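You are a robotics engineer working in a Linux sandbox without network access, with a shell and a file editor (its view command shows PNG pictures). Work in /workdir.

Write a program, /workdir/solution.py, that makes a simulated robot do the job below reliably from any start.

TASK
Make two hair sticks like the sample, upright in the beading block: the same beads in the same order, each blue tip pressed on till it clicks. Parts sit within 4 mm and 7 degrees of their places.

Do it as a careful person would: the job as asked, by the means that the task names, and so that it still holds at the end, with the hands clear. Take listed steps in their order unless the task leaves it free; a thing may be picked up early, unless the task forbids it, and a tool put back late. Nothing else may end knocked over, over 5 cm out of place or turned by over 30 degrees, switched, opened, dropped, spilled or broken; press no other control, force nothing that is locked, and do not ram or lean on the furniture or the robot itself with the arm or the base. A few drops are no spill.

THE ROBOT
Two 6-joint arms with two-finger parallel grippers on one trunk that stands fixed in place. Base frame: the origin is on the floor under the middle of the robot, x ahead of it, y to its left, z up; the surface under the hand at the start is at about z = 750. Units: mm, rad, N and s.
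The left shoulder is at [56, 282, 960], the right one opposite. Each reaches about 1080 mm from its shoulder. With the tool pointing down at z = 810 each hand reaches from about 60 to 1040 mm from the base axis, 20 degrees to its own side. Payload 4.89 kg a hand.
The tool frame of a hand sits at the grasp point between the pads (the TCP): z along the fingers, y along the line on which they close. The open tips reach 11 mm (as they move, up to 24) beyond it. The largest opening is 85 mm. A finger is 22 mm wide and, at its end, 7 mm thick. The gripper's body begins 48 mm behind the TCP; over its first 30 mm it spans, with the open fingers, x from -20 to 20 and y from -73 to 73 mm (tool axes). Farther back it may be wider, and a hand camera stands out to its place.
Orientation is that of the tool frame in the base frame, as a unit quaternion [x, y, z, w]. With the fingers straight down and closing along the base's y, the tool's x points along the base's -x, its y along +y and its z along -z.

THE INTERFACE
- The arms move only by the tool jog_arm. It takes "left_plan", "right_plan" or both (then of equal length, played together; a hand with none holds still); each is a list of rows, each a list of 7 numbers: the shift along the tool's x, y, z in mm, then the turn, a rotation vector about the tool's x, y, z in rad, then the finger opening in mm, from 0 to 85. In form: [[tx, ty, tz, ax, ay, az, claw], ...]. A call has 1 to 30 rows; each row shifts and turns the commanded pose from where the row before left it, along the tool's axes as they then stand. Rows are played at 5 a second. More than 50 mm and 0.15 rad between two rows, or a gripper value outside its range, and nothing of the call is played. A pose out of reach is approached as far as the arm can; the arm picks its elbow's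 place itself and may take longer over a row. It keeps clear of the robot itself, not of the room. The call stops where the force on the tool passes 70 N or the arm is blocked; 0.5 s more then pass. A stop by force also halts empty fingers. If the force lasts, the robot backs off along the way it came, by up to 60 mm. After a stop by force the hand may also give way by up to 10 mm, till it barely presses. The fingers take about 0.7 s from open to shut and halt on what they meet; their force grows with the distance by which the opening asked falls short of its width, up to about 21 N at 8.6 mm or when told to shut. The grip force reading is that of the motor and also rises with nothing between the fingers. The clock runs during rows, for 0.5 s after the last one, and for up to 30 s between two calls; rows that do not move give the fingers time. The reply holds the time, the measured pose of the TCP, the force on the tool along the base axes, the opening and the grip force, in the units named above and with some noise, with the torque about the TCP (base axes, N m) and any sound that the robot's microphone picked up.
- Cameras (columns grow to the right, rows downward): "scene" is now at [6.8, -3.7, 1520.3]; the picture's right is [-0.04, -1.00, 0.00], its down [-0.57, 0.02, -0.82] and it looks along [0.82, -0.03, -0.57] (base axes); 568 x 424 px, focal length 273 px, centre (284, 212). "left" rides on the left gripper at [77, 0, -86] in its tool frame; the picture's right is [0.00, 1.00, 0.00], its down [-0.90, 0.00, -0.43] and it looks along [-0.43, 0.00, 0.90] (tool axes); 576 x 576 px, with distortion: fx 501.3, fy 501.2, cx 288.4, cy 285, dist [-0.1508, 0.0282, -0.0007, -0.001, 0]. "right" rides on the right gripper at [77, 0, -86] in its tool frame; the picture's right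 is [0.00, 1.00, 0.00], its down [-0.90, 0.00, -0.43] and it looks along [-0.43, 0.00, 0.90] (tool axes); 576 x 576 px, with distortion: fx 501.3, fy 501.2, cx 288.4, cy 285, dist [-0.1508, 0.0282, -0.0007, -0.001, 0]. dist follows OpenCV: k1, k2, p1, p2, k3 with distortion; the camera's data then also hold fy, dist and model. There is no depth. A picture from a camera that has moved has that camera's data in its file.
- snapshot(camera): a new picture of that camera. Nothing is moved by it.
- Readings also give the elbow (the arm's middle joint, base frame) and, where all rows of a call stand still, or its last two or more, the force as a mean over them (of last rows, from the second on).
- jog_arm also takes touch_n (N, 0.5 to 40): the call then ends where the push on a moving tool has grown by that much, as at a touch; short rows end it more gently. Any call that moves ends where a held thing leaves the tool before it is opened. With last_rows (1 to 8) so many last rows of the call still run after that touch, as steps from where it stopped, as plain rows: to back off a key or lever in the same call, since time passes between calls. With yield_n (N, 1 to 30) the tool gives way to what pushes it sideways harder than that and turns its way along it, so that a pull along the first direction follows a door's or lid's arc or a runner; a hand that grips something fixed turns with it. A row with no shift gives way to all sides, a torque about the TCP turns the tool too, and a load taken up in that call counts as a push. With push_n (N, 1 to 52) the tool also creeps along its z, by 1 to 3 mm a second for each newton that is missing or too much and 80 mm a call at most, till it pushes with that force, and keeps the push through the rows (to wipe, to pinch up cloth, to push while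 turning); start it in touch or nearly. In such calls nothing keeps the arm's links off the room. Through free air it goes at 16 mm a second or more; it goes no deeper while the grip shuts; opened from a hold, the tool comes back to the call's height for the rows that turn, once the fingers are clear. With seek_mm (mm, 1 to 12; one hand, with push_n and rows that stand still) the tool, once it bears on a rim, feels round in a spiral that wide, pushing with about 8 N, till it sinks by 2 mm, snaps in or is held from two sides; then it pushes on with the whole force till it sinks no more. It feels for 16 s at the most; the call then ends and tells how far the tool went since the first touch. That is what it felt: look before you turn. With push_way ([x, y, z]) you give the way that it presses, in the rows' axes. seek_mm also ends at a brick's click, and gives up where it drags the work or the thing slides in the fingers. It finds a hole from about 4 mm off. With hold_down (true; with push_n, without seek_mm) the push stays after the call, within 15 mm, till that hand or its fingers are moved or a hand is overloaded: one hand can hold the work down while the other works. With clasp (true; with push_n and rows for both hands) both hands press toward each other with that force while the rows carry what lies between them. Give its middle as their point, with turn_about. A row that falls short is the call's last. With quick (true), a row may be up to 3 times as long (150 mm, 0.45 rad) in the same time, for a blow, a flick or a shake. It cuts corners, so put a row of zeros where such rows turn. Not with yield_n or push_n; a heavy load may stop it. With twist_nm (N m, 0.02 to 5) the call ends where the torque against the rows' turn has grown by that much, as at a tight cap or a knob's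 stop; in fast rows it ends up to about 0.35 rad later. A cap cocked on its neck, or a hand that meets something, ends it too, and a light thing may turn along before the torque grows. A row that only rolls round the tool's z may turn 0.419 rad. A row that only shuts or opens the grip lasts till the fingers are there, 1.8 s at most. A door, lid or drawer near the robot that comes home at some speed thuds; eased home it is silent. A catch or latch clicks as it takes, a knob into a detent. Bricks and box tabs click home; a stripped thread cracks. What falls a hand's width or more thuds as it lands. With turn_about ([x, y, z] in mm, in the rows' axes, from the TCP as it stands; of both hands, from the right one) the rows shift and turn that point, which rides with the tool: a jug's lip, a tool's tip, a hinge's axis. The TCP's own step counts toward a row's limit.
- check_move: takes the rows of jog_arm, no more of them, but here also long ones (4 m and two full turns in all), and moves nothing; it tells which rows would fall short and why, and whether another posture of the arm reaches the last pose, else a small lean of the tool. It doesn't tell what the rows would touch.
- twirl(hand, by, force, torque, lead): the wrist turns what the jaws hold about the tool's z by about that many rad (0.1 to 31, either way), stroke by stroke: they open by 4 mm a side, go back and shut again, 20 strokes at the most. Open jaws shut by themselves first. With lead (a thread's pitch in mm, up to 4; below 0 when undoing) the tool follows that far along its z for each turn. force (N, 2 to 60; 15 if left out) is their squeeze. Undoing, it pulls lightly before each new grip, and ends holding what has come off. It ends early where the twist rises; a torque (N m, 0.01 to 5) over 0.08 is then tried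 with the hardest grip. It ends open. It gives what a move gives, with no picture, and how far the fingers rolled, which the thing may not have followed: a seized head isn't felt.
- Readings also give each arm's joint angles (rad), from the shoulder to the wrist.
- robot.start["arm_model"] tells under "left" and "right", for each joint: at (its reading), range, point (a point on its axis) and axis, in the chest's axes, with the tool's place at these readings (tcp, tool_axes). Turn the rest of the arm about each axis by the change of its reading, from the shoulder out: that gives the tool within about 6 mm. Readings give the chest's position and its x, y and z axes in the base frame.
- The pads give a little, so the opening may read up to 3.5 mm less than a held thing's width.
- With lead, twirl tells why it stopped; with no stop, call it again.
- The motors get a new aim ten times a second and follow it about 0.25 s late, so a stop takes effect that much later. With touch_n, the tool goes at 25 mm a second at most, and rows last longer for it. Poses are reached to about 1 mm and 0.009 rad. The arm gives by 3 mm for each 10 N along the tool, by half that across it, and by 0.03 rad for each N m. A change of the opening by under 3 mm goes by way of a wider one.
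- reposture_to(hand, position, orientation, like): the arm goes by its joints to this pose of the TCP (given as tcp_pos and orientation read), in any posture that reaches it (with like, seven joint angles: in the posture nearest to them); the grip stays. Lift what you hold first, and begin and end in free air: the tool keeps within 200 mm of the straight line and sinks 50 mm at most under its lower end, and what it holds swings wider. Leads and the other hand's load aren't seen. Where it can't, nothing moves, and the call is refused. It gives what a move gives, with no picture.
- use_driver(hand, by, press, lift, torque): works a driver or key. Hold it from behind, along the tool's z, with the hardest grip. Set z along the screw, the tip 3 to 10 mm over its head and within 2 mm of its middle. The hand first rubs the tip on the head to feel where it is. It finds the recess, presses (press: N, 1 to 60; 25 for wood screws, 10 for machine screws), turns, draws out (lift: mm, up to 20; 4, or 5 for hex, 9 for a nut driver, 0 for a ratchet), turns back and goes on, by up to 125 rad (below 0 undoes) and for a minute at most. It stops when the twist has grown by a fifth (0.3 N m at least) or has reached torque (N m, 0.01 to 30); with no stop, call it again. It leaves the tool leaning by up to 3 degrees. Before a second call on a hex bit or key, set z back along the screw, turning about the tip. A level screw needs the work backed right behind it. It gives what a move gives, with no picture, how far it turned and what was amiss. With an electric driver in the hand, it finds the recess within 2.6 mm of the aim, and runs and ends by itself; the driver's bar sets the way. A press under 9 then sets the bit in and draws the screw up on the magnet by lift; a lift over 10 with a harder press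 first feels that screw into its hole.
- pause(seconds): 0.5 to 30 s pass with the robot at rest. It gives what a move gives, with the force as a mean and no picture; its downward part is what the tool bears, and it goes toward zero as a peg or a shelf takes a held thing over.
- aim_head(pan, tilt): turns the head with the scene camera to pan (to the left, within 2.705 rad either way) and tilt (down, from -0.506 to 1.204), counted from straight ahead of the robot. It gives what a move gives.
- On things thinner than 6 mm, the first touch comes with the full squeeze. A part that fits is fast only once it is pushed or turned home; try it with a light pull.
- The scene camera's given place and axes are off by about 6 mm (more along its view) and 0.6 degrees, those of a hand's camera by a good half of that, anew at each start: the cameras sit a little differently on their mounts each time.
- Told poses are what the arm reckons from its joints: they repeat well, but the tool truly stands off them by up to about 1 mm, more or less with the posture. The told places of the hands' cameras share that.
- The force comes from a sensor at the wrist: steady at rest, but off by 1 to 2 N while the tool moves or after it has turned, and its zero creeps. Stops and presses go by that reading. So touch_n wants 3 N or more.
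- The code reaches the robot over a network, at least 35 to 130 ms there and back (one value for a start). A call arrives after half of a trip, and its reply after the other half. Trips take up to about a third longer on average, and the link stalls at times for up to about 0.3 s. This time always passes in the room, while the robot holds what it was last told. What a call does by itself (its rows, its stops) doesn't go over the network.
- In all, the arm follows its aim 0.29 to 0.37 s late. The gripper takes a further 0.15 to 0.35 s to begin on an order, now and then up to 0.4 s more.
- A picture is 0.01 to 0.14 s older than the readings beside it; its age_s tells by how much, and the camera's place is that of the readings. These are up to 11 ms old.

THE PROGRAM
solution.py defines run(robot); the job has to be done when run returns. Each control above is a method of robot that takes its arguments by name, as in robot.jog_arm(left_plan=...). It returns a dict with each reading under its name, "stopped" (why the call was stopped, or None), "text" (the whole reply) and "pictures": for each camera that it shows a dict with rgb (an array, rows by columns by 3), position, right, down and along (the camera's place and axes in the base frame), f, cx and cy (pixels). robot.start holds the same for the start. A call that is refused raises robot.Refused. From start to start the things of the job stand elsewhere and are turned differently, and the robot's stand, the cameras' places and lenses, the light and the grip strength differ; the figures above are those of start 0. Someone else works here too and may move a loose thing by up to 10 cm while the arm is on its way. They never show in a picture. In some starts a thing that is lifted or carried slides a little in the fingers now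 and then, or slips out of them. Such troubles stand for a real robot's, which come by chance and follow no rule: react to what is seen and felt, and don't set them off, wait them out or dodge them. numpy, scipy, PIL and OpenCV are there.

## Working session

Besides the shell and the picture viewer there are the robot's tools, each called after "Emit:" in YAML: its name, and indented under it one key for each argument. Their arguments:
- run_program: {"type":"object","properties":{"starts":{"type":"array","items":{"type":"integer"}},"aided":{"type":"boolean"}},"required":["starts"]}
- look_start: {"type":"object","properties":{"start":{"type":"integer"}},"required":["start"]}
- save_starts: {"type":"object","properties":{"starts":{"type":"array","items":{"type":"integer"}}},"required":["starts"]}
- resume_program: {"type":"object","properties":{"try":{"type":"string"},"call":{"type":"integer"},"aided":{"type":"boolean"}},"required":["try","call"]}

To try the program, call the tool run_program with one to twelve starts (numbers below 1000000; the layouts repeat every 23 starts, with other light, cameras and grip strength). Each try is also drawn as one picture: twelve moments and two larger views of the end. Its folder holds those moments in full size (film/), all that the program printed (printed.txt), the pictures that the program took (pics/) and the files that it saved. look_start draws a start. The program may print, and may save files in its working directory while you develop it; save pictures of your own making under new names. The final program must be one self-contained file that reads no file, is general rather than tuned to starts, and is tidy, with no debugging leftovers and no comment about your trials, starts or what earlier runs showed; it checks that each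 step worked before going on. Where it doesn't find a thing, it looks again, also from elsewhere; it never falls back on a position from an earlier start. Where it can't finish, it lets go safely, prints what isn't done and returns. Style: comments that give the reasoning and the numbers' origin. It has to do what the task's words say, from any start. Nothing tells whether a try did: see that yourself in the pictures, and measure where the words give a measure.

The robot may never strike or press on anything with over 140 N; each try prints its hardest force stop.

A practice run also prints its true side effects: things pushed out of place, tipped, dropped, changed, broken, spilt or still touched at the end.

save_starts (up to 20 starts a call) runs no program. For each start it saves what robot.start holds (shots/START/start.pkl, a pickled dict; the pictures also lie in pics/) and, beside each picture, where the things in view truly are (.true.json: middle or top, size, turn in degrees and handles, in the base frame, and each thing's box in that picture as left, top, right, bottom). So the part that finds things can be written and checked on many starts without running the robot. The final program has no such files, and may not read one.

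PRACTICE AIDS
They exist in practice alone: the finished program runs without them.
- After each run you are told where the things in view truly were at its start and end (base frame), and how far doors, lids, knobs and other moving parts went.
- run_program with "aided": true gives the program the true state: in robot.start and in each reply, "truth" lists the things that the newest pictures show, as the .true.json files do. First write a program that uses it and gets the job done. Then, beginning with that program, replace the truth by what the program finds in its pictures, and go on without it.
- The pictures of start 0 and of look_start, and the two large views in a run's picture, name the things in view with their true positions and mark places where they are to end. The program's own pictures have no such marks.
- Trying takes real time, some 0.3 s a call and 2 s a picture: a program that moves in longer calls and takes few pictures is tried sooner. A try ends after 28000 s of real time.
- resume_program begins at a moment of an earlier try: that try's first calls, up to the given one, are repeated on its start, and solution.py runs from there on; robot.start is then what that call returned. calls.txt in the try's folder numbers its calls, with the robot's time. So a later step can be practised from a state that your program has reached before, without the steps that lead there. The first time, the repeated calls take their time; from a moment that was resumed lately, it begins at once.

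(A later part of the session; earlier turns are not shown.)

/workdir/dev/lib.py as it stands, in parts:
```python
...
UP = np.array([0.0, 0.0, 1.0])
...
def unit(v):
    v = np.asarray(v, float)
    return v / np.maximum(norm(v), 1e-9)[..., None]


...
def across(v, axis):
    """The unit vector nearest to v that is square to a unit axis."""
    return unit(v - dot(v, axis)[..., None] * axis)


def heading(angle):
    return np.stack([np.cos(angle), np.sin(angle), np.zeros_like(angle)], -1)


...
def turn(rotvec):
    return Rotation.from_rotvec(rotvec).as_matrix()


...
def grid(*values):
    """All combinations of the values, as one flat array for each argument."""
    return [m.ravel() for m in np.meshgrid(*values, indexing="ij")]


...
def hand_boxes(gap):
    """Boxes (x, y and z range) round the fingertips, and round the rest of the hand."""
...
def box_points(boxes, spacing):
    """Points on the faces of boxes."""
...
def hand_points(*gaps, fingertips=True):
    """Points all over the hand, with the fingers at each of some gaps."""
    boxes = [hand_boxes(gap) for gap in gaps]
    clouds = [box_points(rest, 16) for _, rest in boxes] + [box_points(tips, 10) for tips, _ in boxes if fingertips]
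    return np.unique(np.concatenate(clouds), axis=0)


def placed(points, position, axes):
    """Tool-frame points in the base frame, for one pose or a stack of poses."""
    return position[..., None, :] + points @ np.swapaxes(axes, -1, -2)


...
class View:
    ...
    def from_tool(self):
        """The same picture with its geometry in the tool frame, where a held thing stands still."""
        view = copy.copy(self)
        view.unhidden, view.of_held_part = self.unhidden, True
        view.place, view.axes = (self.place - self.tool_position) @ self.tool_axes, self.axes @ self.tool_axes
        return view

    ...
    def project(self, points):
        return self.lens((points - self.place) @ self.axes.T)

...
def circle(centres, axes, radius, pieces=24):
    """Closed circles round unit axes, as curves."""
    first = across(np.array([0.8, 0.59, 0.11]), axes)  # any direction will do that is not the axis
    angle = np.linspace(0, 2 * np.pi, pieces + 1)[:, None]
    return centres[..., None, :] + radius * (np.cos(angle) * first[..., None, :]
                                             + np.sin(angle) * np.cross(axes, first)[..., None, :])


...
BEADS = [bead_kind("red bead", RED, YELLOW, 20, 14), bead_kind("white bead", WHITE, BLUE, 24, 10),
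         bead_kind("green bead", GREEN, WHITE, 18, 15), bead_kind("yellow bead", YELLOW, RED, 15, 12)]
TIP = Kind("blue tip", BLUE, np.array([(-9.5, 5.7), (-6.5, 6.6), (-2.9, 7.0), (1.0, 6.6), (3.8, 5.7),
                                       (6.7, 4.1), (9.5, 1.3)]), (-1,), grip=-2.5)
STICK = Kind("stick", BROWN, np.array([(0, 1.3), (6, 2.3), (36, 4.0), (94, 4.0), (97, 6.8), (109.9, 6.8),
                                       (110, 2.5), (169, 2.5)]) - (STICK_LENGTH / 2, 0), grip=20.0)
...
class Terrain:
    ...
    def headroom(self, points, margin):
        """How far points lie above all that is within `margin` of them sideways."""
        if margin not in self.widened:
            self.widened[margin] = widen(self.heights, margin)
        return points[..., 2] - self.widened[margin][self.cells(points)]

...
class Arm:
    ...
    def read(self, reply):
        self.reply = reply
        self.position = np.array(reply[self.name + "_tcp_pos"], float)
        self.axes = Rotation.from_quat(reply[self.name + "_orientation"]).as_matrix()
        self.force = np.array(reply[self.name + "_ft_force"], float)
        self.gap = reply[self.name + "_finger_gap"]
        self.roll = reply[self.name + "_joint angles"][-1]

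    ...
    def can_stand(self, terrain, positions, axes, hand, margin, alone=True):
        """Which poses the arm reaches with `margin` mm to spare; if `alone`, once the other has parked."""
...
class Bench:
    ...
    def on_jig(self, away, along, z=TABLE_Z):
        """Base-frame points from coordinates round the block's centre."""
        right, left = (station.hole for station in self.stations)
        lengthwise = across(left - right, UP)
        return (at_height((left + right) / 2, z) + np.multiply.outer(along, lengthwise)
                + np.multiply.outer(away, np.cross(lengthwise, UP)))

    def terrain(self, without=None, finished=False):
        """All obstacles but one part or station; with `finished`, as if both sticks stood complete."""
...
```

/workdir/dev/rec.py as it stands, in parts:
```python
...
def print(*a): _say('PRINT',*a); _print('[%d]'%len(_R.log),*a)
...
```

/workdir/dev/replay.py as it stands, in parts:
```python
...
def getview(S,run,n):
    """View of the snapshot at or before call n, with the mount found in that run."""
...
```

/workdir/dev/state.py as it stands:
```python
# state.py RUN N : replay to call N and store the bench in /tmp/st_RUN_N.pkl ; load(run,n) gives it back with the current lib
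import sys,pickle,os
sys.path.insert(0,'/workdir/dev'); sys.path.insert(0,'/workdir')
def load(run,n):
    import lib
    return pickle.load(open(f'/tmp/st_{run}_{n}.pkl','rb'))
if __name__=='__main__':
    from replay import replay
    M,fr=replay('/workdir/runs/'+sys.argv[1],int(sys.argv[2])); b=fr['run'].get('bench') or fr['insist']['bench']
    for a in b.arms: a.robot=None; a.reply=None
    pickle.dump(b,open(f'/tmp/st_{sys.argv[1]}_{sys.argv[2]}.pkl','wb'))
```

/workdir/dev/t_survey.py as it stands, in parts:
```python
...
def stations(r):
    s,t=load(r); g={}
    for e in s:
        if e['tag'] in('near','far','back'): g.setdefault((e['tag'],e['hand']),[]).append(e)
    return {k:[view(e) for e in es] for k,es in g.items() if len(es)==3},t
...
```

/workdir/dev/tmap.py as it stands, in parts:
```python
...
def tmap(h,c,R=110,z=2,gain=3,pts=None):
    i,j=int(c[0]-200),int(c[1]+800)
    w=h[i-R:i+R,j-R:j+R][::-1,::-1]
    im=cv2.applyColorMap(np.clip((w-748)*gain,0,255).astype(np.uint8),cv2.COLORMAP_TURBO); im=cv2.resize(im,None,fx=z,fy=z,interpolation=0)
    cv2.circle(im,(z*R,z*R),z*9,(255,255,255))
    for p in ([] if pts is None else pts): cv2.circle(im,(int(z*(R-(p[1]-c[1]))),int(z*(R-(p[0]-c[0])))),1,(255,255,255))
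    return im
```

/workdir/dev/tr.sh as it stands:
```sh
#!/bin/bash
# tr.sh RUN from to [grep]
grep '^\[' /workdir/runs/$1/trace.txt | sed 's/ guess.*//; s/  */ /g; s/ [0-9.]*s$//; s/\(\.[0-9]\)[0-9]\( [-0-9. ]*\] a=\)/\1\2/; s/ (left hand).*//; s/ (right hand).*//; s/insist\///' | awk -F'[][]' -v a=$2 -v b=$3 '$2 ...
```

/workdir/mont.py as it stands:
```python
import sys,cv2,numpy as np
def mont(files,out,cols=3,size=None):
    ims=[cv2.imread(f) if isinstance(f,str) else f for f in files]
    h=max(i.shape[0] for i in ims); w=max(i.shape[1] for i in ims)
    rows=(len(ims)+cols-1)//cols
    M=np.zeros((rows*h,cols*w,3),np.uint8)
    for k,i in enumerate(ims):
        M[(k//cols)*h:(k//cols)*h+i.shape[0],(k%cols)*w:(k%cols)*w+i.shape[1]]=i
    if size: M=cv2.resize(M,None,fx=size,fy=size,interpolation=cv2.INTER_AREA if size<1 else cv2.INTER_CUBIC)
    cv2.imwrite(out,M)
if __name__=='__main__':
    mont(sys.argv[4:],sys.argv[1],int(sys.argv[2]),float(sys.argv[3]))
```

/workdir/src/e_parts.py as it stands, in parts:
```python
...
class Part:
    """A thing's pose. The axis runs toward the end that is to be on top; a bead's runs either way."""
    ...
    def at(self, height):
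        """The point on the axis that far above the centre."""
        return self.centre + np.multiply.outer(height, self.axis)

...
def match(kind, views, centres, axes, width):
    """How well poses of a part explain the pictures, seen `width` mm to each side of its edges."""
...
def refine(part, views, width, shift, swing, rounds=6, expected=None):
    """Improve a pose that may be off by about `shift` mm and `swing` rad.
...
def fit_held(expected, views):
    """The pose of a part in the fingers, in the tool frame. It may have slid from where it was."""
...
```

```bash
cd /workdir; cat src/f_terrain.py | sed -n 1,70p; cat dev/w1.py; ls runs/023_start230/*.npz; ls dev
```

```text
# ---------------------------------------------------------------------------
# What the arms must keep clear of
# ---------------------------------------------------------------------------
def widen(heights, radius):
    return cv2.dilate(heights, cv2.getStructuringElement(cv2.MORPH_ELLIPSE, (2 * radius + 1,) * 2))


class Terrain:
    """The height of everything within the arms' reach, on a 1 mm grid.

    With heights alone, the way straight up from a free pose is always free.
    """
    CORNER = np.array([200.0, -800.0])
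    SHAPE = (1100, 1600)

    def __init__(self, heights):
        self.heights = np.broadcast_to(heights, self.SHAPE).astype(np.float32, order="C")
        self.widened = {}

    def add(self, corners, top, radius=0.0):
        """Raise the ground to `top` within `radius` of the convex hull of some points."""
        mask = np.zeros(self.SHAPE, np.uint8)
        cells = np.round(np.atleast_2d(corners)[:, :2] - self.CORNER)[:, ::-1].astype(np.int32)
        hull = cv2.convexHull(np.ascontiguousarray(cells))
        cv2.fillConvexPoly(mask, hull, 1)
        if radius:
            cv2.polylines(mask, [np.repeat(hull, 2, 0)], True, 1, int(round(2 * radius)))
        self.heights = np.maximum(self.heights, mask * np.float32(top))
        self.widened.clear()

    def scatter(self, points, radius):
        """Raise the ground to each of many points, `radius` round it."""
        spots = np.zeros(self.SHAPE, np.float32)
        np.maximum.at(spots, self.cells(points), points[:, 2])
        self.heights = np.maximum(self.heights, widen(spots, radius))
        self.widened.clear()

    def cells(self, points):
        index = np.clip(np.rint(points[..., :2] - self.CORNER).astype(int), 0, np.array(self.SHAPE) - 1)
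        return index[..., 0], index[..., 1]

    def headroom(self, points, margin):
        """How far points lie above all that is within `margin` of them sideways."""
        if margin not in self.widened:
            self.widened[margin] = widen(self.heights, margin)
        return points[..., 2] - self.widened[margin][self.cells(points)]

    def hides(self, points, cameras, beyond, margin):
        """Whether the sight of points is barred, by something more than `beyond` mm from them."""
        rays = cameras - points
        steps = np.arange(beyond, norm(rays).max(initial=beyond + 1), 4.0)[:, None]
        return self.headroom(points[..., None, :] + unit(rays)[..., None, :] * steps, margin).min(-1) < 0


def clusters(points):
    """A number for each point, shared by those that hang together when seen from above."""
    patches = Terrain(0)
    patches.scatter(points, 2)
    return cv2.connectedComponents((patches.heights > 0).astype(np.uint8))[1][patches.cells(points)]


def hidden_stretches(points, part):
    """Where long thin things, such as brushes, must go on beside or under a part that they lead up to."""
    def distance(cloud):
        return norm((cloud - part.centre)[:, :2]) - part.kind.radius

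    points = points[distance(points) < 40]
    numbers, stretches = clusters(points), [points[:0]]
    for cluster in (points[numbers == number] for number in set(numbers)):
        if len(cluster) > 100 and distance(cluster).min() < 10:
import sys; sys.path.insert(0,'/workdir/dev'); sys.path.insert(0,'/workdir')
import lib as S, numpy as np, pickle, glob, re, cv2
from replay import *
def bench(run):
    tr=open(run+'/trace.txt').read()
    ms=re.findall(r'solve_mount \(\[[^\]]*\]; \[\[([^\]]*)\]\s*\[([^\]]*)\]',tr)
    holes=np.mean([[np.array(a.split(),float),np.array(b.split(),float)] for a,b in ms],0)
    b=S.Bench.__new__(S.Bench); b.stations=[S.Station(S.at_height(h,S.BLOCK_Z)) for h in holes]; b.jig=S.Terrain(S.TABLE_Z)
    for away,along,top in S.JIG: b.jig.add(b.on_jig(*S.grid(away,along)),top)
    return b
def views(run,n):
    log=pickle.load(open(run+'/log.pkl','rb'))[0]
    return [getview(S,run,i) for i in [i+1 for i,e in enumerate(log[:n]) if e[0]=='snapshot'][-3:]]
if __name__=='__main__':
    run='/workdir/runs/021_start204'; b=bench(run); log=pickle.load(open(run+'/log.pkl','rb'))[0]
    sn=[i+1 for i,e in enumerate(log[:162]) if e[0]=='snapshot' and 'examine/photograph' in e[1]]; print(sn)
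    for n in (sn[2],sn[-1]):
        v=views(run,n); print(S.sightings(S.BEADS[1],v,744,832),[S.blobs(S.BEADS[1],x,744) for x in v])
        for p in S.loose_parts(S.BEADS[1],v,b.jig,True): print(p.centre,p.axis,p.clarity,p.credit,p.genuine,b.can_rest(p))
_pl=pickle.load; _cache={}
def _load(f):
    if f.name.endswith('log.pkl'):
        if f.name not in _cache: _cache.clear(); _cache[f.name]=_pl(f)
        return _cache[f.name]
    return _pl(f)
pickle.load=_load
def crop(v,c,r=18,n=64):
    g=np.stack(np.meshgrid(np.linspace(-r,r,n),np.linspace(-r,r,n)),-1)*v.scale(c)+v.project(c)
    return S.sample(v.rgb,g).clip(0,255).astype(np.uint8)[:,:,::-1]
runs/023_start230/plan100.npz
runs/023_start230/plan107.npz
runs/023_start230/plan428.npz
runs/023_start230/plan448.npz
runs/023_start230/plan468.npz
runs/023_start230/plan474.npz
runs/023_start230/plan480.npz
runs/023_start230/plan90.npz
alike.py
base.py
collect.py
crops.py
data.py
drop.py
drop2.py
ed.py
ends.py
fake.py
geo.py
kin.py
leans.py
lib.py
mini.py
mini2.py
mounts.pkl
mouths.py
moves.py
pins.py
pinset.py
presses.py
rec.py
replay.py
show.py
slides.py
state.py
t_arrived.py
t_arrived2.py
t_cal.py
t_fit.py
t_held.py
t_held2.py
t_outl.py
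t_pins.py
t_relief.py
t_relief3.py
t_shape.py
t_stick.py
t_survey.py
terr.py
tmap.py
tr.sh
verdict.py
w1.py
zone.py
```

```bash
cd /workdir; cat dev/zone.py; cat dev/tmap.py | head -30
```

```text
import sys,time; sys.path.insert(0,'/workdir/dev')
from state import load
import lib,numpy as np,inspect as I
from lib import *
b=load(sys.argv[1],int(sys.argv[2])); b.loose=[]
if len(sys.argv)>3: exec(I.getsource(lib.grips).replace('-46, 47',f'-46, {sys.argv[3]}'),lib.__dict__)
b.stations[0].built=[STICK]+BEADS+[TIP]; st=b.stations[1]; st.built=[STICK]+BEADS[:2]
mode=sys.argv[4] if len(sys.argv)>4 else ''
if 'R' in mode: st=b.stations[0]; st.built=[STICK]+BEADS[:2]; b.stations[1].built=[]
if 'L' in mode: b.stations[0].built=[]
if 'c' in mode:
    hp=lib.hand_points
    def hand_points(*a,**k):
        p=hp(*a,**k).copy(); m=(p[:,2]<=-150)|((p[:,2]<-80)&(abs(p[:,1])>20)); r=norm(p[m,:2]); p[m,:2]*=np.minimum(1,46/np.maximum(r,1))[:,None]; return p
    lib.hand_points=hand_points
T,T2=b.terrain(),b.terrain(without=st); print(b.on_jig(0,0).round())
al=range(120,-121,-30); print('   ',*['%4d'%a for a in al])
for away in (82,55,20):
    row=[]
    for along in al:
        p=Part(BEADS[2],b.on_jig(away,along,765.5),UP)
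        if T.headroom(p.centre,10)<0: row.append('   #'); continue
        g=best_grasp(b.arms,T,p,0,st,T2); row.append('   -' if g is None else '%4.1f'%g.cost)
    print('%3d'%away,*row)
import sys,numpy as np,cv2
sys.path.insert(0,'/workdir')
from mont import mont
def tmap(h,c,R=110,z=2,gain=3,pts=None):
    i,j=int(c[0]-200),int(c[1]+800)
    w=h[i-R:i+R,j-R:j+R][::-1,::-1]
    im=cv2.applyColorMap(np.clip((w-748)*gain,0,255).astype(np.uint8),cv2.COLORMAP_TURBO); im=cv2.resize(im,None,fx=z,fy=z,interpolation=0)
    cv2.circle(im,(z*R,z*R),z*9,(255,255,255))
    for p in ([] if pts is None else pts): cv2.circle(im,(int(z*(R-(p[1]-c[1]))),int(z*(R-(p[0]-c[0])))),1,(255,255,255))
    return im
```

```bash
cd /workdir; cat dev/state.py; time python3 dev/zone.py 023_start230 90; cat > /tmp/t.py <<'E'
import sys; sys.path.insert(0,'/workdir/dev')
from tmap import *
ims=[]
for n in (428,480):
    d=np.load(f'/workdir/runs/023_start230/plan{n}.npz'); ims.append(tmap(d['h'],d['c'],160,2,1.3))
mont(ims,'/tmp/m.png',2)
E
python3 /tmp/t.py
```

```text
# state.py RUN N : replay to call N and store the bench in /tmp/st_RUN_N.pkl ; load(run,n) gives it back with the current lib
import sys,pickle,os
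sys.path.insert(0,'/workdir/dev'); sys.path.insert(0,'/workdir')
def load(run,n):
    import lib
    return pickle.load(open(f'/tmp/st_{run}_{n}.pkl','rb'))
if __name__=='__main__':
    from replay import replay
    M,fr=replay('/workdir/runs/'+sys.argv[1],int(sys.argv[2])); b=fr['run'].get('bench') or fr['insist']['bench']
    for a in b.arms: a.robot=None; a.reply=None
    pickle.dump(b,open(f'/tmp/st_{sys.argv[1]}_{sys.argv[2]}.pkl','wb'))Traceback (most recent call last):
  File "/workdir/dev/zone.py", line 5, in <module>
    b=load(sys.argv[1],int(sys.argv[2])); b.loose=[]
  File "/workdir/dev/state.py", line 6, in load
    return pickle.load(open(f'/tmp/st_{run}_{n}.pkl','rb'))
                       ~~~~^^^^^^^^^^^^^^^^^^^^^^^^^^^^^^^
FileNotFoundError: [Errno 2] No such file or directory: '/tmp/st_023_start230_90.pkl'

real	0m2.128s
user	0m0.852s
sys	0m0.209s
```

View /tmp/m.png

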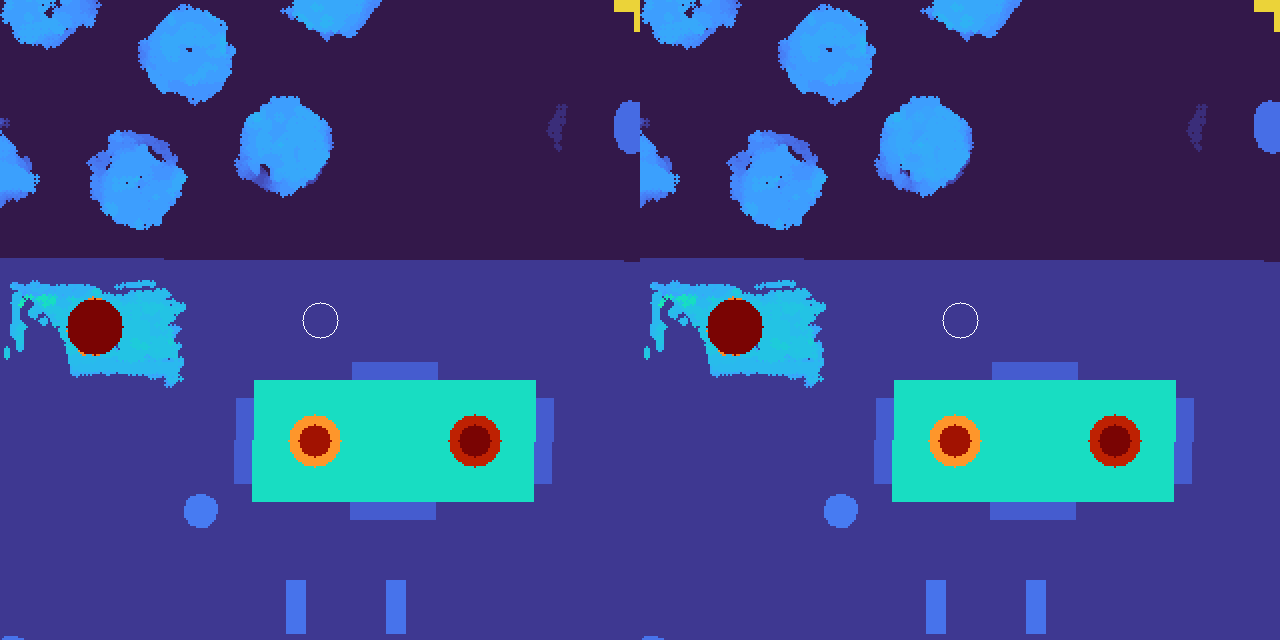

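```bash
cd /workdir; ls /tmp/st_*; (python3 dev/state.py 023_start230 90 >/dev/null 2>&1; python3 dev/zone.py 023_start230 90 > /tmp/z1.txt 2>&1) & (python3 dev/state.py 023_start241 87 > /dev/null 2>&1;  python3 dev/zone.py 023_start241 87 > /tmp/z2.txt 2>&1); wait; cat /tmp/z1.txt /tmp/z2.txt
```

```text
/tmp/st_015_start12_262.pkl
/tmp/st_015_start20_402.pkl
/tmp/st_015_start5_119.pkl
/tmp/st_017_start93_212.pkl
/tmp/st_017_start98_117.pkl
/tmp/st_017_start99_602.pkl
/tmp/st_019_start145_460.pkl
/tmp/st_019_start145_86.pkl
[825.  49. 750.]
     120   90   60   30    0  -30  -60  -90 -120
 82    #  6.6  4.6  5.2    -    -  1.4  0.9  0.8
 55    #    -    -    -    -    -    -  1.2  0.8
 20    #    -    #    #    #    #    #  1.8  0.8
[875.  50. 750.]
     120   90   60   30    0  -30  -60  -90 -120
 82    #    -    -    -    -    -  3.3  1.0  0.8
 55    #    -    -    -    -    -    -  1.5  0.8
 20    -    -    #    #    #    #    #  1.7  0.8
```

```bash
cd /workdir; cat > /tmp/rk.py <<'E'
import sys,time; sys.path.insert(0,'/workdir/dev')
from state import load
import lib,numpy as np
from lib import *
b=load(sys.argv[1],int(sys.argv[2])); b.loose=[]
b.stations[0].built=[STICK]+BEADS+[TIP]; st=b.stations[1]; st.built=[STICK]+BEADS[:2]
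T=b.terrain(); print(b.on_jig(0,0).round())
fa,le,ro=np.radians(grid(range(0,360,15),range(0,66,6),range(0,360,15)))
z=heading(fa)*np.sin(le)[:,None]-np.outer(np.cos(le),UP); x=across(heading(ro),z); A=np.stack([x,np.cross(z,x),z],-1)
H=hand_points(0.); tips=box_points(hand_boxes(0.)[0],3)
al=range(120,-121,-30); print('   ',*['%5d'%a for a in al])
for away in (82,65,48,20):
    row=[]
    for along in al:
        c=b.on_jig(away,along,759.5)
        if T.headroom(c,8)<0: row.append('    #'); continue
        P=c-24*z; P[:,2]+=759.5-placed(tips,P,A)[...,2].min(1)
        n=[arm.can_stand(T,P,A,H,2).sum() for arm in b.arms]; row.append('%2d/%2d'%(min(n[0],99),min(n[1],99)))
    print('%3d'%away,*row)
E
python3 /tmp/rk.py 023_start230 90 > /tmp/z1.txt & python3 /tmp/rk.py 023_start241 87 > /tmp/z2.txt; wait; cat /tmp/z1.txt /tmp/z2.txt
```

```text
[825.  49. 750.]
      120    90    60    30     0   -30   -60   -90  -120
 82     # 34/ 0 99/ 5 99/27 73/64 25/99  0/99  2/99 30/99
 65     #  4/ 0 93/ 0 33/ 0  7/14  8/99  0/99 35/99 99/99
 48     #  0/ 0  2/ 0  0/ 0  0/ 0  0/ 8  0/99 91/99 99/99
 20 37/18 76/13     #     #     #     #     # 58/99 99/99
[875.  50. 750.]
      120    90    60    30     0   -30   -60   -90  -120
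 82     #  0/ 0  0/ 0  0/ 0  0/ 3  0/47  0/99  2/99 26/99
 65     #  0/ 0  0/ 0  0/ 0  0/ 0  0/25  0/99 24/99 86/99
 48     #  0/ 0  0/ 0  0/ 0  0/ 0  0/ 0  0/42 53/99 99/99
 20 99/62 78/ 0     #     #     #     #     # 11/99 99/99
```

```bash
cd /workdir; python3 - <<'E'
import pickle
log=pickle.load(open('runs/023_start244/log.pkl','rb'))[0]
for n in (195,196,197,198): print(n+1,log[n][3].get('right_tcp_pos'),log[n][3].get('right_joint angles'))
print([e[3]['right_tcp_pos'] for e in log if 'park/travel' in e[1] and 'right_plan' in e[2] and 'get_clear' not in e[1]])
E
cat dev/crops.py | head -30; python3 dev/show.py 023_start241 pics 0.9 145 154 186
```

```text
196 [459.7, -421.2, 1086.1] [-0.429, -0.449, 0.0, 2.152, 1.969, 1.443, 0.218]
197 [459.9, -421.1, 1086.1] [-0.428, -0.447, 0.0, 2.15, 1.969, 1.443, 0.218]
198 None None
199 [459.9, -421.1, 1086.1] [-0.428, -0.447, 0.0, 2.15, 1.969, 1.445, 0.218]
[[459.8, -420.1, 1090.6], [460.2, -420.9, 1089.6], [460.3, -420.0, 1089.6], [459.7, -421.2, 1086.1], [460.6, -420.1, 1088.9], [459.8, -419.7, 1088.7], [461.2, -420.1, 1091.0], [461.3, -420.5, 1091.4]]
import sys; sys.path.insert(0,'/workdir/dev'); sys.path.insert(0,'/workdir')
from replay import *
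import lib as S
from mont import mont
ims=[]
for a in sys.argv[1:]:
    run,n=a.split(':'); v=getview(S,glob.glob('/workdir/runs/'+run)[0],int(n)); im=(255*(v.rgb.clip(0,255)/255)**.7).astype(np.uint8)[290:460,188:388,::-1]; im=cv2.resize(im,None,fx=2,fy=2); cv2.putText(im,a,(3,14),0,.5,(0,255,255)); ims.append(im)
mont(ims,'/tmp/m.png',4)
```

View /tmp/m.png

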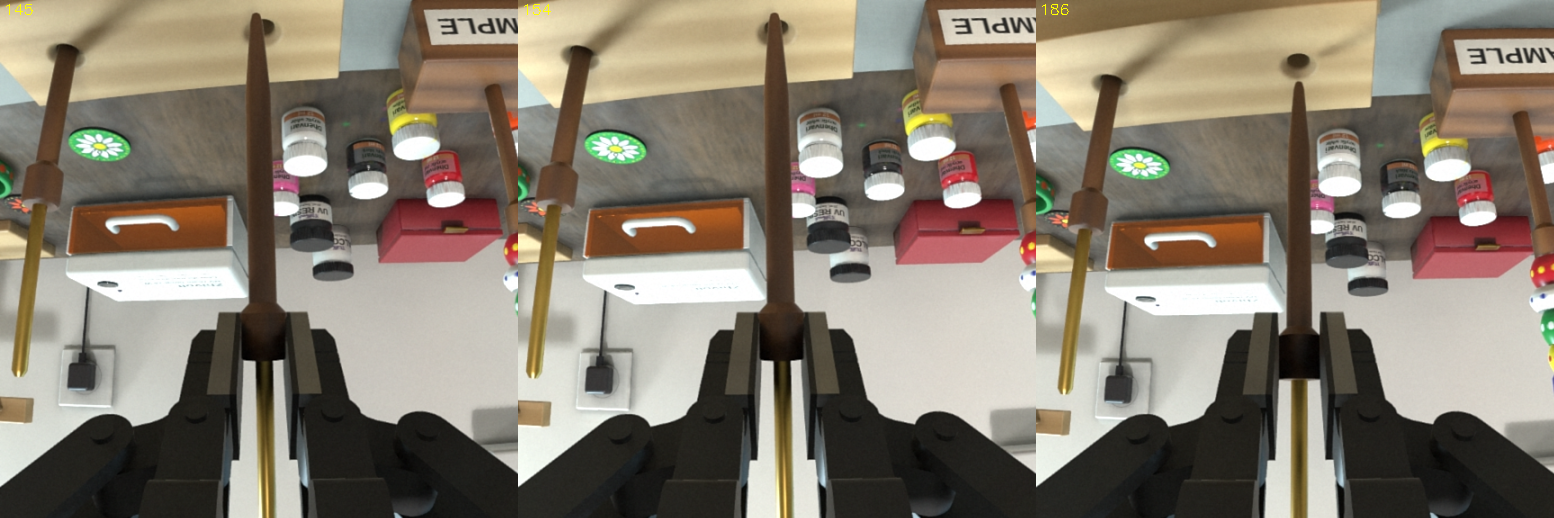

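```bash
cd /workdir; sed -n '/^def match/,$p' src/e_parts.py | sed -n '1,400p' | awk '/^def (match|climb|fit_held|fit|polish|refind|optimi)/{p=1} /^def /&&!/^def (match|climb|fit_held|fit\(|polish|refind|optimi)/{p=0} p'; grep -n "^def " src/e_parts.py src/a_head.py src/c_view.py
```

```text
def match(kind, views, centres, axes, width):
    """How well poses of a part explain the pictures, seen `width` mm to each side of its edges."""
    if kind is STICK:
        return (0.75 * match_stick(views, centres + STICK_LENGTH / 2 * axes, axes, width, STICK_LENGTH, [])
                + 0.25 * match(POINT, views, centres - (STICK_LENGTH - POINT.length) / 2 * axes, axes, width))
    total = 0
    for view in views:
        pixels = max(width * view.scale(centres[0]), 0.8)
        edge = Edge(view, outline(kind, view, centres, axes), pixels)
        shaded = view.of_held_part and kind.colour is WHITE  # between the fingers, white turns dark grey
        total += edge.mean(edge.strength + (0.5 if shaded else 2) * edge.step(kind.colour))
        toward = unit(view.place - centres)
        end = np.sign(dot(axes, toward))
        open_to_view = np.isin(end, kind.bored_ends) * np.clip(2 * abs(dot(axes, toward)) - 0.6, 0, 1)
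        for radius, depth, weight in BORE_RIMS:
            rim = circle(centres + (end * (kind.length / 2 - depth))[:, None] * axes, axes, radius, 16)
            edge = Edge(view, rim, pixels)
            total += weight * open_to_view * edge.mean(edge.strength - 0.7)  # a missing bore counts against
        if view.of_held_part and kind in BEADS:
            total += open_to_view * match_face(kind, view, centres, end[:, None] * axes, pixels)
        if kind.dots is not None:
            waist = circle(centres, axes, kind.radius, 48)
            facing = np.clip(2 * dot(unit(waist - centres[:, None]), toward[:, None]) - 0.7, 0, 1)
            on_dot = sample(view.soft(0.7 * view.scale(centres[0]), kind.dots), view.project(waist))
            on_dot = cv2.morphologyEx(on_dot, cv2.MORPH_TOPHAT, np.ones((1, 6)))  # a broad patch is another thing
            total += 12 * (facing * on_dot).mean(-1)
    return total / len(views)


def match_face(kind, view, centres, axes, pixels):
    """What tells the tilt of a bead right before the camera: its face's rim, and the far end of its bore."""
    face = Edge(view, circle(centres + kind.length / 2 * axes, axes, kind.profile[0, 1]), pixels)
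    radius, depth, _ = BORE_RIMS[1]
    half = (kind.length / 2 - depth) * axes
    rim = circle(centres - half, axes, radius, 16)
    rays = view.place - rim
    at_near_end = rim + rays * (2 * norm(half)[:, None] / (dot(rays, axes[:, None]) + 1e-6))[..., None]
    in_sight = np.clip(1 + 3 * (radius - norm(at_near_end - (centres + half)[:, None])), 0, 1)
    far = Edge(view, rim, pixels)
    return 0.7 * face.mean(face.strength) + 0.4 * far.mean(far.strength * in_sight[:, 1:])


def match_stick(views, ends, axes, width, length, beads):
    """As match, for the last `length` mm of a stick whose pin ends at `ends`."""
    last, depth = uppermost(beads)
    total = match(last, views, ends - depth * axes, axes, max(width, 0.6 * bool(beads)))  # beads have some play
    if not views[0].of_held_part:  # a held stick's pin runs out of the picture
        weight = 1 if beads else 0.5  # a bright bead says more than the dark collar
        total = weight * total + match(PIN_END, views, ends - PIN_END.length / 2 * axes, axes, width)
    depths = np.linspace(2, length - 1, 24)
    radii = np.interp(STICK_LENGTH / 2 - depths, *STICK.profile.T)[:, None]
    spine = ends[:, None] - depths[:, None] * axes[:, None]
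    for view, side in itertools.product(views, (1, -1)):
        aside = np.cross(axes, unit(ends - view.place))
        edge = Edge(view, spine + side * radii * unit(aside)[:, None], max(width * view.scale(ends[0]), 0.8))
        step = np.where(depths[1:] < STICK_LENGTH - COLLAR_END, edge.step(BRASS), edge.step(BROWN))
        weight = np.minimum(norm(aside) * length / 10, 1)  # seen from its end, a short pin hardly has sides
        total += weight * edge.mean(edge.strength + side * step) / (2 * len(views))
    return total / 2.5


def fit_held(expected, views):
    """The pose of a part in the fingers, in the tool frame. It may have slid from where it was."""
    views = [view.from_tool() for view in views]
    kind = expected.kind
    swing = 3 / kind.length
    # It can slide between the pads, and pivot about the line on which they close.
    along, aside, angle = grid(np.arange(-9, 10, 1.5), [0] if kind is STICK else np.arange(-9, 10, 1.5),
                               np.arange(-0.3, 0.3, 0.01) if kind is STICK else np.arange(-0.8, 0.9, 0.2))
    axes = turn(np.outer(angle, (0, 1, 0))) @ expected.axis
    pivot = ((0, 0, 19) - expected.centre) @ expected.axis
    centres = expected.at(pivot + along) + np.outer(aside, np.cross(expected.axis, (0, 1, 0))) - pivot * axes
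    best = np.argmax(match(kind, views, centres, axes, 1.0))
    slid = refine(Part(kind, centres[best], axes[best]), views, 0.8, 0.6, swing / 2, 4, expected)
    fits = [refine(start, views, 0.35, 0.4, swing / 3, 9, expected) for start in (expected, slid)]
    fit = max(fits, key=lambda fit: fit.clarity)
    if kind is STICK:  # all depends on its point
        fit.clarity = min(fit.clarity, match(POINT, views, fit.at([(POINT.length - kind.length) / 2]),
                                             fit.axis[None], 0.4)[0])
    return fit


def refind(part, view):
    """The part as one more picture shows it: shifted sideways at the most."""
    for width, shift in ((0.9, 1.0), (0.4, 0.3)):
        part = refine(part, [view], width, (shift, shift, 0), 0)
    return judged(part, [view])


src/e_parts.py:29:def bead_kind(name, colour, dots, width, length):
src/e_parts.py:95:def outline(kind, view, centres, axes):
src/e_parts.py:108:def match(kind, views, centres, axes, width):
src/e_parts.py:137:def match_face(kind, view, centres, axes, pixels):
src/e_parts.py:150:def uppermost(beads):
src/e_parts.py:156:def match_stick(views, ends, axes, width, length, beads):
src/e_parts.py:175:def refine(part, views, width, shift, swing, rounds=6, expected=None):
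src/e_parts.py:198:def bore_shown(bead, views):
src/e_parts.py:211:def judged(part, views):
src/e_parts.py:238:def fit_part(kind, views, near, thorough=True):
src/e_parts.py:256:def fit_held(expected, views):
src/e_parts.py:277:def refind(part, view):
src/e_parts.py:284:def fit_pin(views, hole, beads):
src/e_parts.py:300:def fit_upright_tip(views, near):
src/e_parts.py:311:def patches(view, colour):
src/e_parts.py:321:def blobs(kind, view, z):
src/e_parts.py:338:def triangulate(views, pixels):
src/e_parts.py:345:def sightings(kind, views, low, high):
src/e_parts.py:363:def lying_sticks(views):
src/e_parts.py:387:def loose_parts(kind, views, jig, thorough):
src/e_parts.py:399:def read_stick(views, place):
src/a_head.py:57:def norm(v):
src/a_head.py:61:def unit(v):
src/a_head.py:66:def dot(a, b):
src/a_head.py:70:def across(v, axis):
src/a_head.py:75:def heading(angle):
src/a_head.py:79:def at_height(point, z):
src/a_head.py:83:def turn(rotvec):
src/a_head.py:87:def rotvec(matrix):
src/a_head.py:91:def tool_axes(closing, lean):
src/a_head.py:104:def grid(*values):
src/c_view.py:9:def likeness(colour, rgb):
src/c_view.py:20:def sample(image, pixels):
src/c_view.py:28:def blur(image, sigma):
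src/c_view.py:142:def circle(centres, axes, radius, pieces=24):
src/c_view.py:150:def climb(score, start, spread, rounds=8, tries=160):
```

```bash
cd /workdir; sed -n 175,197p src/e_parts.py; W=200 dev/tr.sh 023_start241 122 135; cat > /tmp/t.py <<'E'
import sys; sys.path.insert(0,'/workdir/dev')
from w1 import *
from mont import mont
np.set_printoptions(precision=2,suppress=True,linewidth=200)
run='/workdir/runs/023_start241'; ims=[]
for n,c,a in ((137,(15.75,0,34.3),(-.74,0,-.67)),(145,(16.3,.3,33.67),(-.74,.01,-.67)),(186,(6.8,.45,36.65),(-.71,0,-.7))):
    v=getview(S,run,n); t=v.from_tool(); e=S.Part(S.STICK,np.array(c),S.unit(a))
    along,aside,angle=S.grid(np.arange(-14,15,1.5),np.arange(-24,9,2.),np.arange(-0.4,0.4,0.02))
    axes=S.turn(np.outer(angle,(0,1,0)))@e.axis; pivot=((0,0,19)-e.centre)@e.axis
    C=e.at(pivot+along)+np.outer(aside,np.cross(e.axis,(0,-1,0)))-pivot*axes
    sc=np.concatenate([S.match(S.STICK,[t],C[i:i+2000],axes[i:i+2000],1.0) for i in range(0,len(C),2000)])
    im=t.rgb.clip(0,255).astype(np.uint8)[:,:,::-1].copy()
    f=S.fit_held(e,[v]); print(n,'fit',f.centre,f.axis,round(f.clarity,2))
    fs=[S.refine(S.refine(S.Part(S.STICK,C[b],axes[b]),[t],.8,.6,.009,6),[t],.35,.4,.006,9) for b in np.argsort(-sc)[:4]]
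    for g in fs: print('   ',g.centre,g.axis,round(g.clarity,2),'grip',g.at(20.))
    g=max(fs,key=lambda g:g.clarity)
    for p,col in ((f,(0,0,255)),(g,(0,255,0))):
        for h,r in S.STICK.profile:
            for s in (1,-1): cv2.circle(im,tuple(int(x) for x in t.project(p.at(h)+s*r*np.array([0,1,0])).round()),1,col,-1)
    ims.append(cv2.resize(im[:450,200:380],None,fx=1.8,fy=1.8))
mont(ims,'/tmp/m.png',3)
E
python3 /tmp/t.py
```

```text
def refine(part, views, width, shift, swing, rounds=6, expected=None):
    """Improve a pose that may be off by about `shift` mm and `swing` rad.

    What the pictures leave open is settled by the expected pose, if there is one.
    """
    first = across(np.array([0.8, 0.59, 0.11]), part.axis)
    sideways = np.array([first, np.cross(part.axis, first)])

    def score(trials):
        centres, axes = trials[:, :3], unit(part.axis + trials[:, 3:] @ sideways)
        fits = match(part.kind, views, centres, axes, width)
        if expected is not None:
            fits -= 0.06 * np.log1p((norm(centres - expected.centre) / 1.5) ** 2)
            firmness = 0.16 if part.kind is TIP else 0.06  # from above, a tip's outline says little of its tilt
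            fits -= firmness * np.log1p((norm(axes - expected.axis) / 0.08) ** 2)
            if part.kind is not STICK:  # one picture hardly tells its distance
                fits -= 0.007 * ((centres - expected.centre) @ unit(expected.centre - views[0].place)) ** 2
        return fits

    best, clarity = climb(score, [*part.centre, 0, 0], [*np.broadcast_to(shift, 3), swing, swing], rounds, 100)
    return Part(part.kind, best[:3], unit(part.axis + best[3:] @ sideways), clarity)


[123] fit_pin (pin c=[876.4 9.2 930.73] a=[ 0.01 -0.01 1. ] cl=1.83 cr=0.00; collar c=[876.53 9.38 868.08] a=[ 0.01 -0.01 1. ] cl=1.27 cr=0.00)
[123] has_arrived True
[129] examine stick c=[745.3 51.07 765.46] a=[ 0. -0.99 0.12] cl=1.30 cr=0.47
[129] plan_grasp right p=[745.33 19.48 785.24] z=[-0. 0.56 -0.83] y=[ 1. 0. -0.] open=18.6 final=True held=[15.13 -0. 34.07] [-0.76 0. -0.65]
[132] refind stick c=[745.2 49.83 765.46] a=[ 0. -0.99 0.12] cl=1.60 cr=0.71
[135] pick gap=13.1 held=[15.75 -0. 34.3 ]
137 fit [16.04 -0.07 34.17] [-0.74  0.   -0.67] 1.11
    [16.92 -0.05 33.  ] [-0.75  0.01 -0.67] 1.22 grip [ 1.98  0.06 19.7 ]
    [16.52 -0.1  33.46] [-0.73  0.   -0.69] 1.2 grip [ 1.99 -0.07 19.71]
    [16.79 -0.2  33.12] [-0.75  0.   -0.66] 1.22 grip [ 1.72 -0.12 19.96]
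    [17.71 -0.28 31.76] [-0.77  0.01 -0.64] 1.24 grip [ 2.39 -0.15 18.9 ]
145 fit [16.67  0.28 33.21] [-0.75  0.01 -0.67] 1.06
    [17.83  0.17 31.62] [-0.75  0.01 -0.66] 1.27 grip [ 2.88  0.37 18.35]
    [17.85  0.19 31.47] [-0.75  0.01 -0.66] 1.27 grip [ 2.89  0.37 18.2 ]
    [16.89  0.26 32.84] [-0.74  0.01 -0.68] 1.23 grip [ 2.18  0.4  19.29]
    [17.34 -0.11 32.35] [-0.84  0.02 -0.54] 1.3 grip [ 0.48  0.29 21.59]
186 fit [ 6.3   0.43 37.05] [-0.72 -0.   -0.69] 1.77
    [ 3.6   0.52 39.98] [-0.75 -0.   -0.66] 1.85 grip [-11.43   0.51  26.78]
    [ 3.55  0.51 40.06] [-0.75 -0.   -0.66] 1.85 grip [-11.51   0.51  26.89]
    [ 3.51  0.52 40.09] [-0.75 -0.   -0.66] 1.86 grip [-11.56   0.51  26.94]
    [ 3.55  0.51 40.05] [-0.75 -0.   -0.66] 1.86 grip [-11.52   0.51  26.89]
```

View /tmp/m.png

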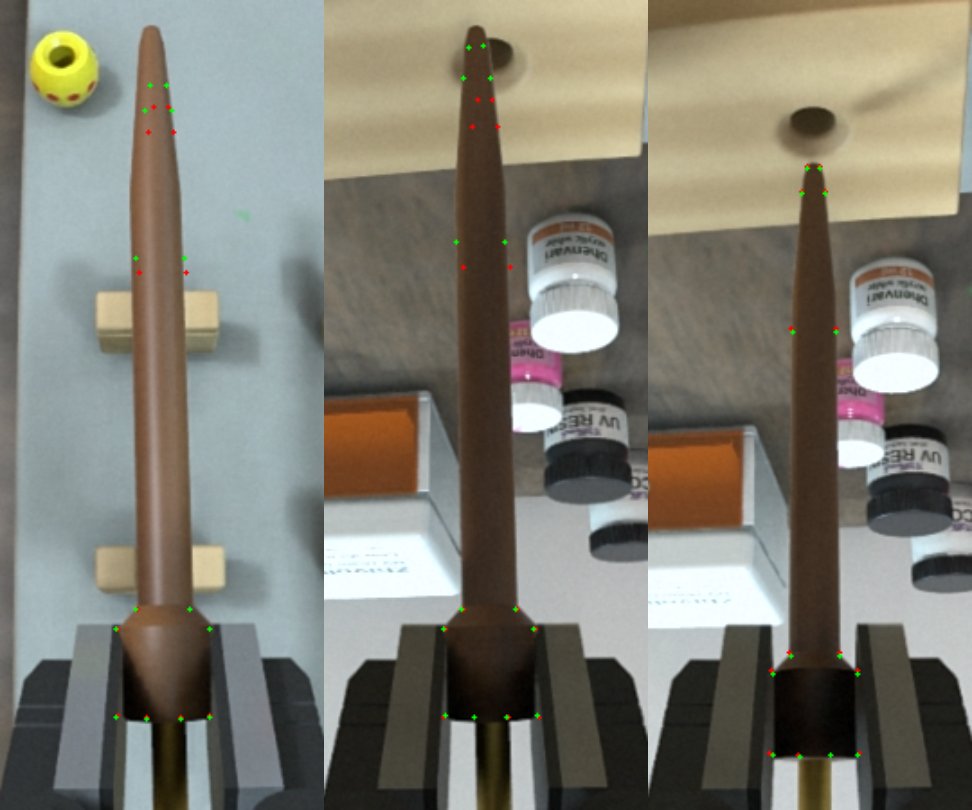

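```bash
cd /workdir; sed -n '311,398p' src/e_parts.py; sed -n '95,165p' src/c_view.py; python3 - <<'E'
import glob,re,numpy as np
V=lambda s:np.array([float(x) for x in s.strip('[]').split()])
Z=[]
for run in sorted(glob.glob('/workdir/runs/02*')):
    try: tr=open(run+'/trace.txt').read().splitlines()
    except: continue
    for l in tr:
        if 'examine stick' in l:
            w=re.findall(r'\[[-0-9. ]+\]',l); c,a=V(w[1]),V(w[2]); Z.append((c[2],a[2]))
            if not(abs(c[2]-773.5)<1.5 and abs(a[2])<.025): print(run[-12:],l[:5],c,a,re.search(r'cl=\S+',l).group(0))
print(len(Z))
E
```

```text
def patches(view, colour):
    """Convex outlines of patches of a colour, for strict and for lax ideas of that colour."""
    alike = view.soft(0.7, colour) * view.unhidden
    for threshold in np.arange(0.3, 0.96, 0.06):
        mask = (alike > threshold).astype(np.uint8)
        for contour in cv2.findContours(mask, cv2.RETR_LIST, cv2.CHAIN_APPROX_SIMPLE)[0]:
            if cv2.contourArea(contour, oriented=True) < -40:  # neither a speck nor a hole's edge
                yield cv2.convexHull(contour)


def blobs(kind, view, z):
    """Pixels of compact patches that have a kind's colour and, at the level z, its size."""
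    found = []
    for hull in patches(view, kind.colour):
        moments = cv2.moments(hull)
        pixel = np.array([moments["m10"], moments["m01"]]) / moments["m00"]
        radius = kind.radius * view.scale(view.on_plane(pixel, z))
        size = moments["m00"] / (np.pi * radius ** 2)
        if 0.5 < size < 1.9 and cv2.minEnclosingCircle(hull)[1] < 1.75 * radius:
            found.append((abs(size - 1.05), pixel, radius))
    kept = []
    for _, pixel, radius in sorted(found, key=lambda blob: blob[0]):
        if all(norm(pixel - other) > radius for other in kept):
            kept.append(pixel)
    return kept


def triangulate(views, pixels):
    """The point nearest to the rays of a pixel in each view."""
    rays = [unit(view.on_plane(pixel, 0) - view.place) for view, pixel in zip(views, pixels)]
    squares = [np.eye(3) - np.outer(ray, ray) for ray in rays]
    return np.linalg.solve(sum(squares), sum(square @ view.place for square, view in zip(squares, views)))


def sightings(kind, views, low, high):
    """Places between two levels where patches of a kind's colour line up in two pictures or more."""
    middle = (low + high) / 2
    seen = [(view, pixel) for view in views for pixel in blobs(kind, view, low)]
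    found = []
    for (view_a, a), (view_b, b) in itertools.combinations(seen, 2):
        if view_a is not view_b and norm(view_a.on_plane(a, middle) - view_b.on_plane(b, middle)) < (high - low) / 2:
            place = triangulate([view_a, view_b], [a, b])
            agree = {view: pixel for view, pixel in seen if norm(view.project(place) - pixel) < 3 * view.scale(place)}
            if len(agree) > 1:
                found.append((len(agree), triangulate(agree, agree.values())))
    kept = []
    for _, place in sorted(found, key=lambda sighting: -sighting[0]):
        if low < place[2] < high and all(norm((place - other)[:2]) > kind.radius for other in kept):
            kept.append(place)
    return kept


def lying_sticks(views):
    """Sticks, found by their brass pins."""
    pin = STICK_LENGTH - COLLAR_END
    sticks, tried = [], []
    for view in views:
        for hull in patches(view, BRASS):
            corners = view.on_plane(hull[:, 0], BOARD_Z + 10)
            middle, sides, angle = cv2.minAreaRect(corners[:, :2].astype(np.float32))
            middle = at_height(middle, BOARD_Z + 10)
            showing = [v for v in views if v.shows(corners).all()]
            if (abs(max(sides) - pin) > 12 or min(sides) > 9 or len(showing) < 2
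                    or any(norm(middle - other) < 12 for other in tried)):
                continue
            tried.append(middle)
            along = heading(np.radians(angle + 90 * (sides[1] > sides[0])))
            way, rise = grid((1, -1), np.arange(-16, 30, 2))
            axes = np.outer(way, along)
            centres = middle + np.outer(rise, unit(view.place - middle)) - COLLAR_END / 2 * axes
            best = np.argmax(match(STICK, showing, centres, axes, 1.5))
            rough = refine(Part(STICK, centres[best], axes[best]), showing, 1.2, 1.5, 0.04, 8)
            sticks.append(judged(refine(rough, showing, 0.45, 0.4, 0.008, 8), showing))
    return sticks


def loose_parts(kind, views, jig, thorough):
    """Whatever may be a part of a kind, lying on the table or on the jig."""
    if kind is STICK:
        return lying_sticks(views)
    parts = []
    for place in sightings(kind, views, TABLE_Z - 6, BLOCK_Z + 22):
        showing = [view for view in views if view.shows(place)]
        if showing and jig.headroom(place, 6) < 26:
            parts.append(fit_part(kind, showing, place, thorough))
    return parts


            pixels = self.project(self.told_place + corners @ self.told_axes)
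            cv2.fillConvexPoly(mask, cv2.convexHull(pixels.astype(np.int32)), 0)
        return cv2.erode(mask, np.ones((11, 11), np.uint8), borderValue=0)

    def shows(self, points):
        return sample(self.unhidden, self.project(points)) > 0

    def colours(self, points, sigma=0.6):
        """The colours at points, from the picture blurred by about `sigma` pixels."""
        return sample(self.soft(sigma), self.project(points))

    def soft(self, sigma, colour=None):
        """The picture, or its likeness to a colour, blurred by about `sigma` pixels."""
        level = max(round(2 * np.log2(sigma)), -1)
        key = level, None if colour is None else tuple(colour)
        if key not in self.blurred:
            sharp = self.rgb if colour is None else likeness(colour, self.soft(0.7))
            self.blurred[key] = blur(sharp, 2 ** (level / 2))
        return self.blurred[key]


class Edge:
    """What a picture shows on both sides of some curves, `width` pixels off, piece by piece."""

    def __init__(self, view, curves, width):
        pixels = view.project(curves)
        middle = (pixels[..., 1:, :] + pixels[..., :-1, :]) / 2
        aside = unit(np.diff(pixels, axis=-2))[..., ::-1] * (width, -width)
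        self.view, self.sigma = view, 0.6 * width
        self.left, self.right = middle + aside, middle - aside
        self.shown = sample(view.unhidden, middle)

    def step(self, colour=None):
        """Left less right: in colour, or in likeness to a colour."""
        image = self.view.soft(self.sigma, colour)
        return sample(image, self.left) - sample(image, self.right)

    @property
    def strength(self):
        """Grows slowly with the contrast, so that faint and strong edges both have a say."""
        return np.log1p((norm(self.step()) / 12) ** 2) / 2  # the grain is a few grey levels

    def mean(self, values):
        """The mean along each curve, over the pieces that the fingers do not hide."""
        return (values * self.shown).sum(-1) / (self.shown.sum(-1) + 1)


def circle(centres, axes, radius, pieces=24):
    """Closed circles round unit axes, as curves."""
    first = across(np.array([0.8, 0.59, 0.11]), axes)  # any direction will do that is not the axis
    angle = np.linspace(0, 2 * np.pi, pieces + 1)[:, None]
    return centres[..., None, :] + radius * (np.cos(angle) * first[..., None, :]
                                             + np.sin(angle) * np.cross(axes, first)[..., None, :])


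def climb(score, start, spread, rounds=8, tries=160):
    """Maximise a score of stacked vectors by drawing round the best ones so far."""
    dice = np.random.default_rng(0)
    middle, scatter = np.asarray(start, float), np.diag(np.square(spread, dtype=float))
    for _ in range(rounds):
        trials = dice.multivariate_normal(middle, scatter, tries)
        steps = trials[np.argsort(-score(trials))[:tries // 10]] - middle
        middle = middle + steps.mean(0)
        scatter = 0.2 * scatter + 0.8 * steps.T @ steps / len(steps)
    return middle, float(score(middle[None])[0])


020_start151 [150] [745.67 -48.84 766.25] [-0.01 -0.99  0.12] cl=1.35
020_start155 [139] [791.27 -48.97 775.9 ] [ 0. -1.  0.] cl=1.69
020_start155 [173] [744.1  -49.3  776.14] [ 0. -1.  0.] cl=1.82
020_start155 [196] [772.64 -44.3  764.32] [-0.06 -1.    0.05] cl=1.66
020_start155 [217] [ 741.36 -120.99  764.31] [-0.76 -0.64  0.04] cl=1.63
021_start185 [162] [741.41  99.8  771.61] [-0. -1. -0.] cl=1.73
021_start185 [195] [694.32 100.22 771.37] [-0. -1.  0.] cl=1.63
021_start188 [147] [744.04 150.42 770.98] [-0.   -1.    0.02] cl=1.61
021_start197 [194] [775.43 -49.24 764.51] [ 0.09 -0.99  0.05] cl=1.56
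021_start197 [215] [ 739.85 -120.57  764.32] [-0.77 -0.64  0.04] cl=1.54
022_start208 [180] [769.72  96.55 764.5 ] [ 0.03 -1.    0.05] cl=1.43
022_start208 [204] [770.63 101.18 775.62] [-0.02 -0.99 -0.1 ] cl=1.03
022_start208 [219] [770.73 102.13 764.33] [ 0.02 -1.    0.04] cl=1.40
022_start208 [240] [768.66 101.53 764.29] [-0.01 -1.    0.04] cl=1.41
022_start208 [261] [748.31  -4.86 764.3 ] [-1.   -0.02  0.04] cl=1.57
022_start212 [178] [597.46  81.38 756.32] [-0.92 -0.38  0.04] cl=1.48
022_start212 [203] [740.81  24.31 764.27] [-0.62 -0.78  0.04] cl=1.52
022_start212 [224] [741.39  57.94 764.38] [-0.99 -0.17  0.03] cl=1.55
022_start213 [172] [745.27 -48.59 766.67] [-0.   -0.99  0.1 ] cl=1.23
022_start224 [196] [793.87 -66.76 772.74] [ 0.12 -0.98 -0.15] cl=1.67
023_start234 [148] [744.72 150.98 771.3 ] [-0.01 -1.    0.03] cl=1.45
023_start241 [129] [745.33  51.07 765.46] [ 0.   -0.99  0.12] cl=1.30
023_start241 [170] [741.37 -35.04 764.37] [-0.63 -0.78  0.03] cl=1.32
113
```

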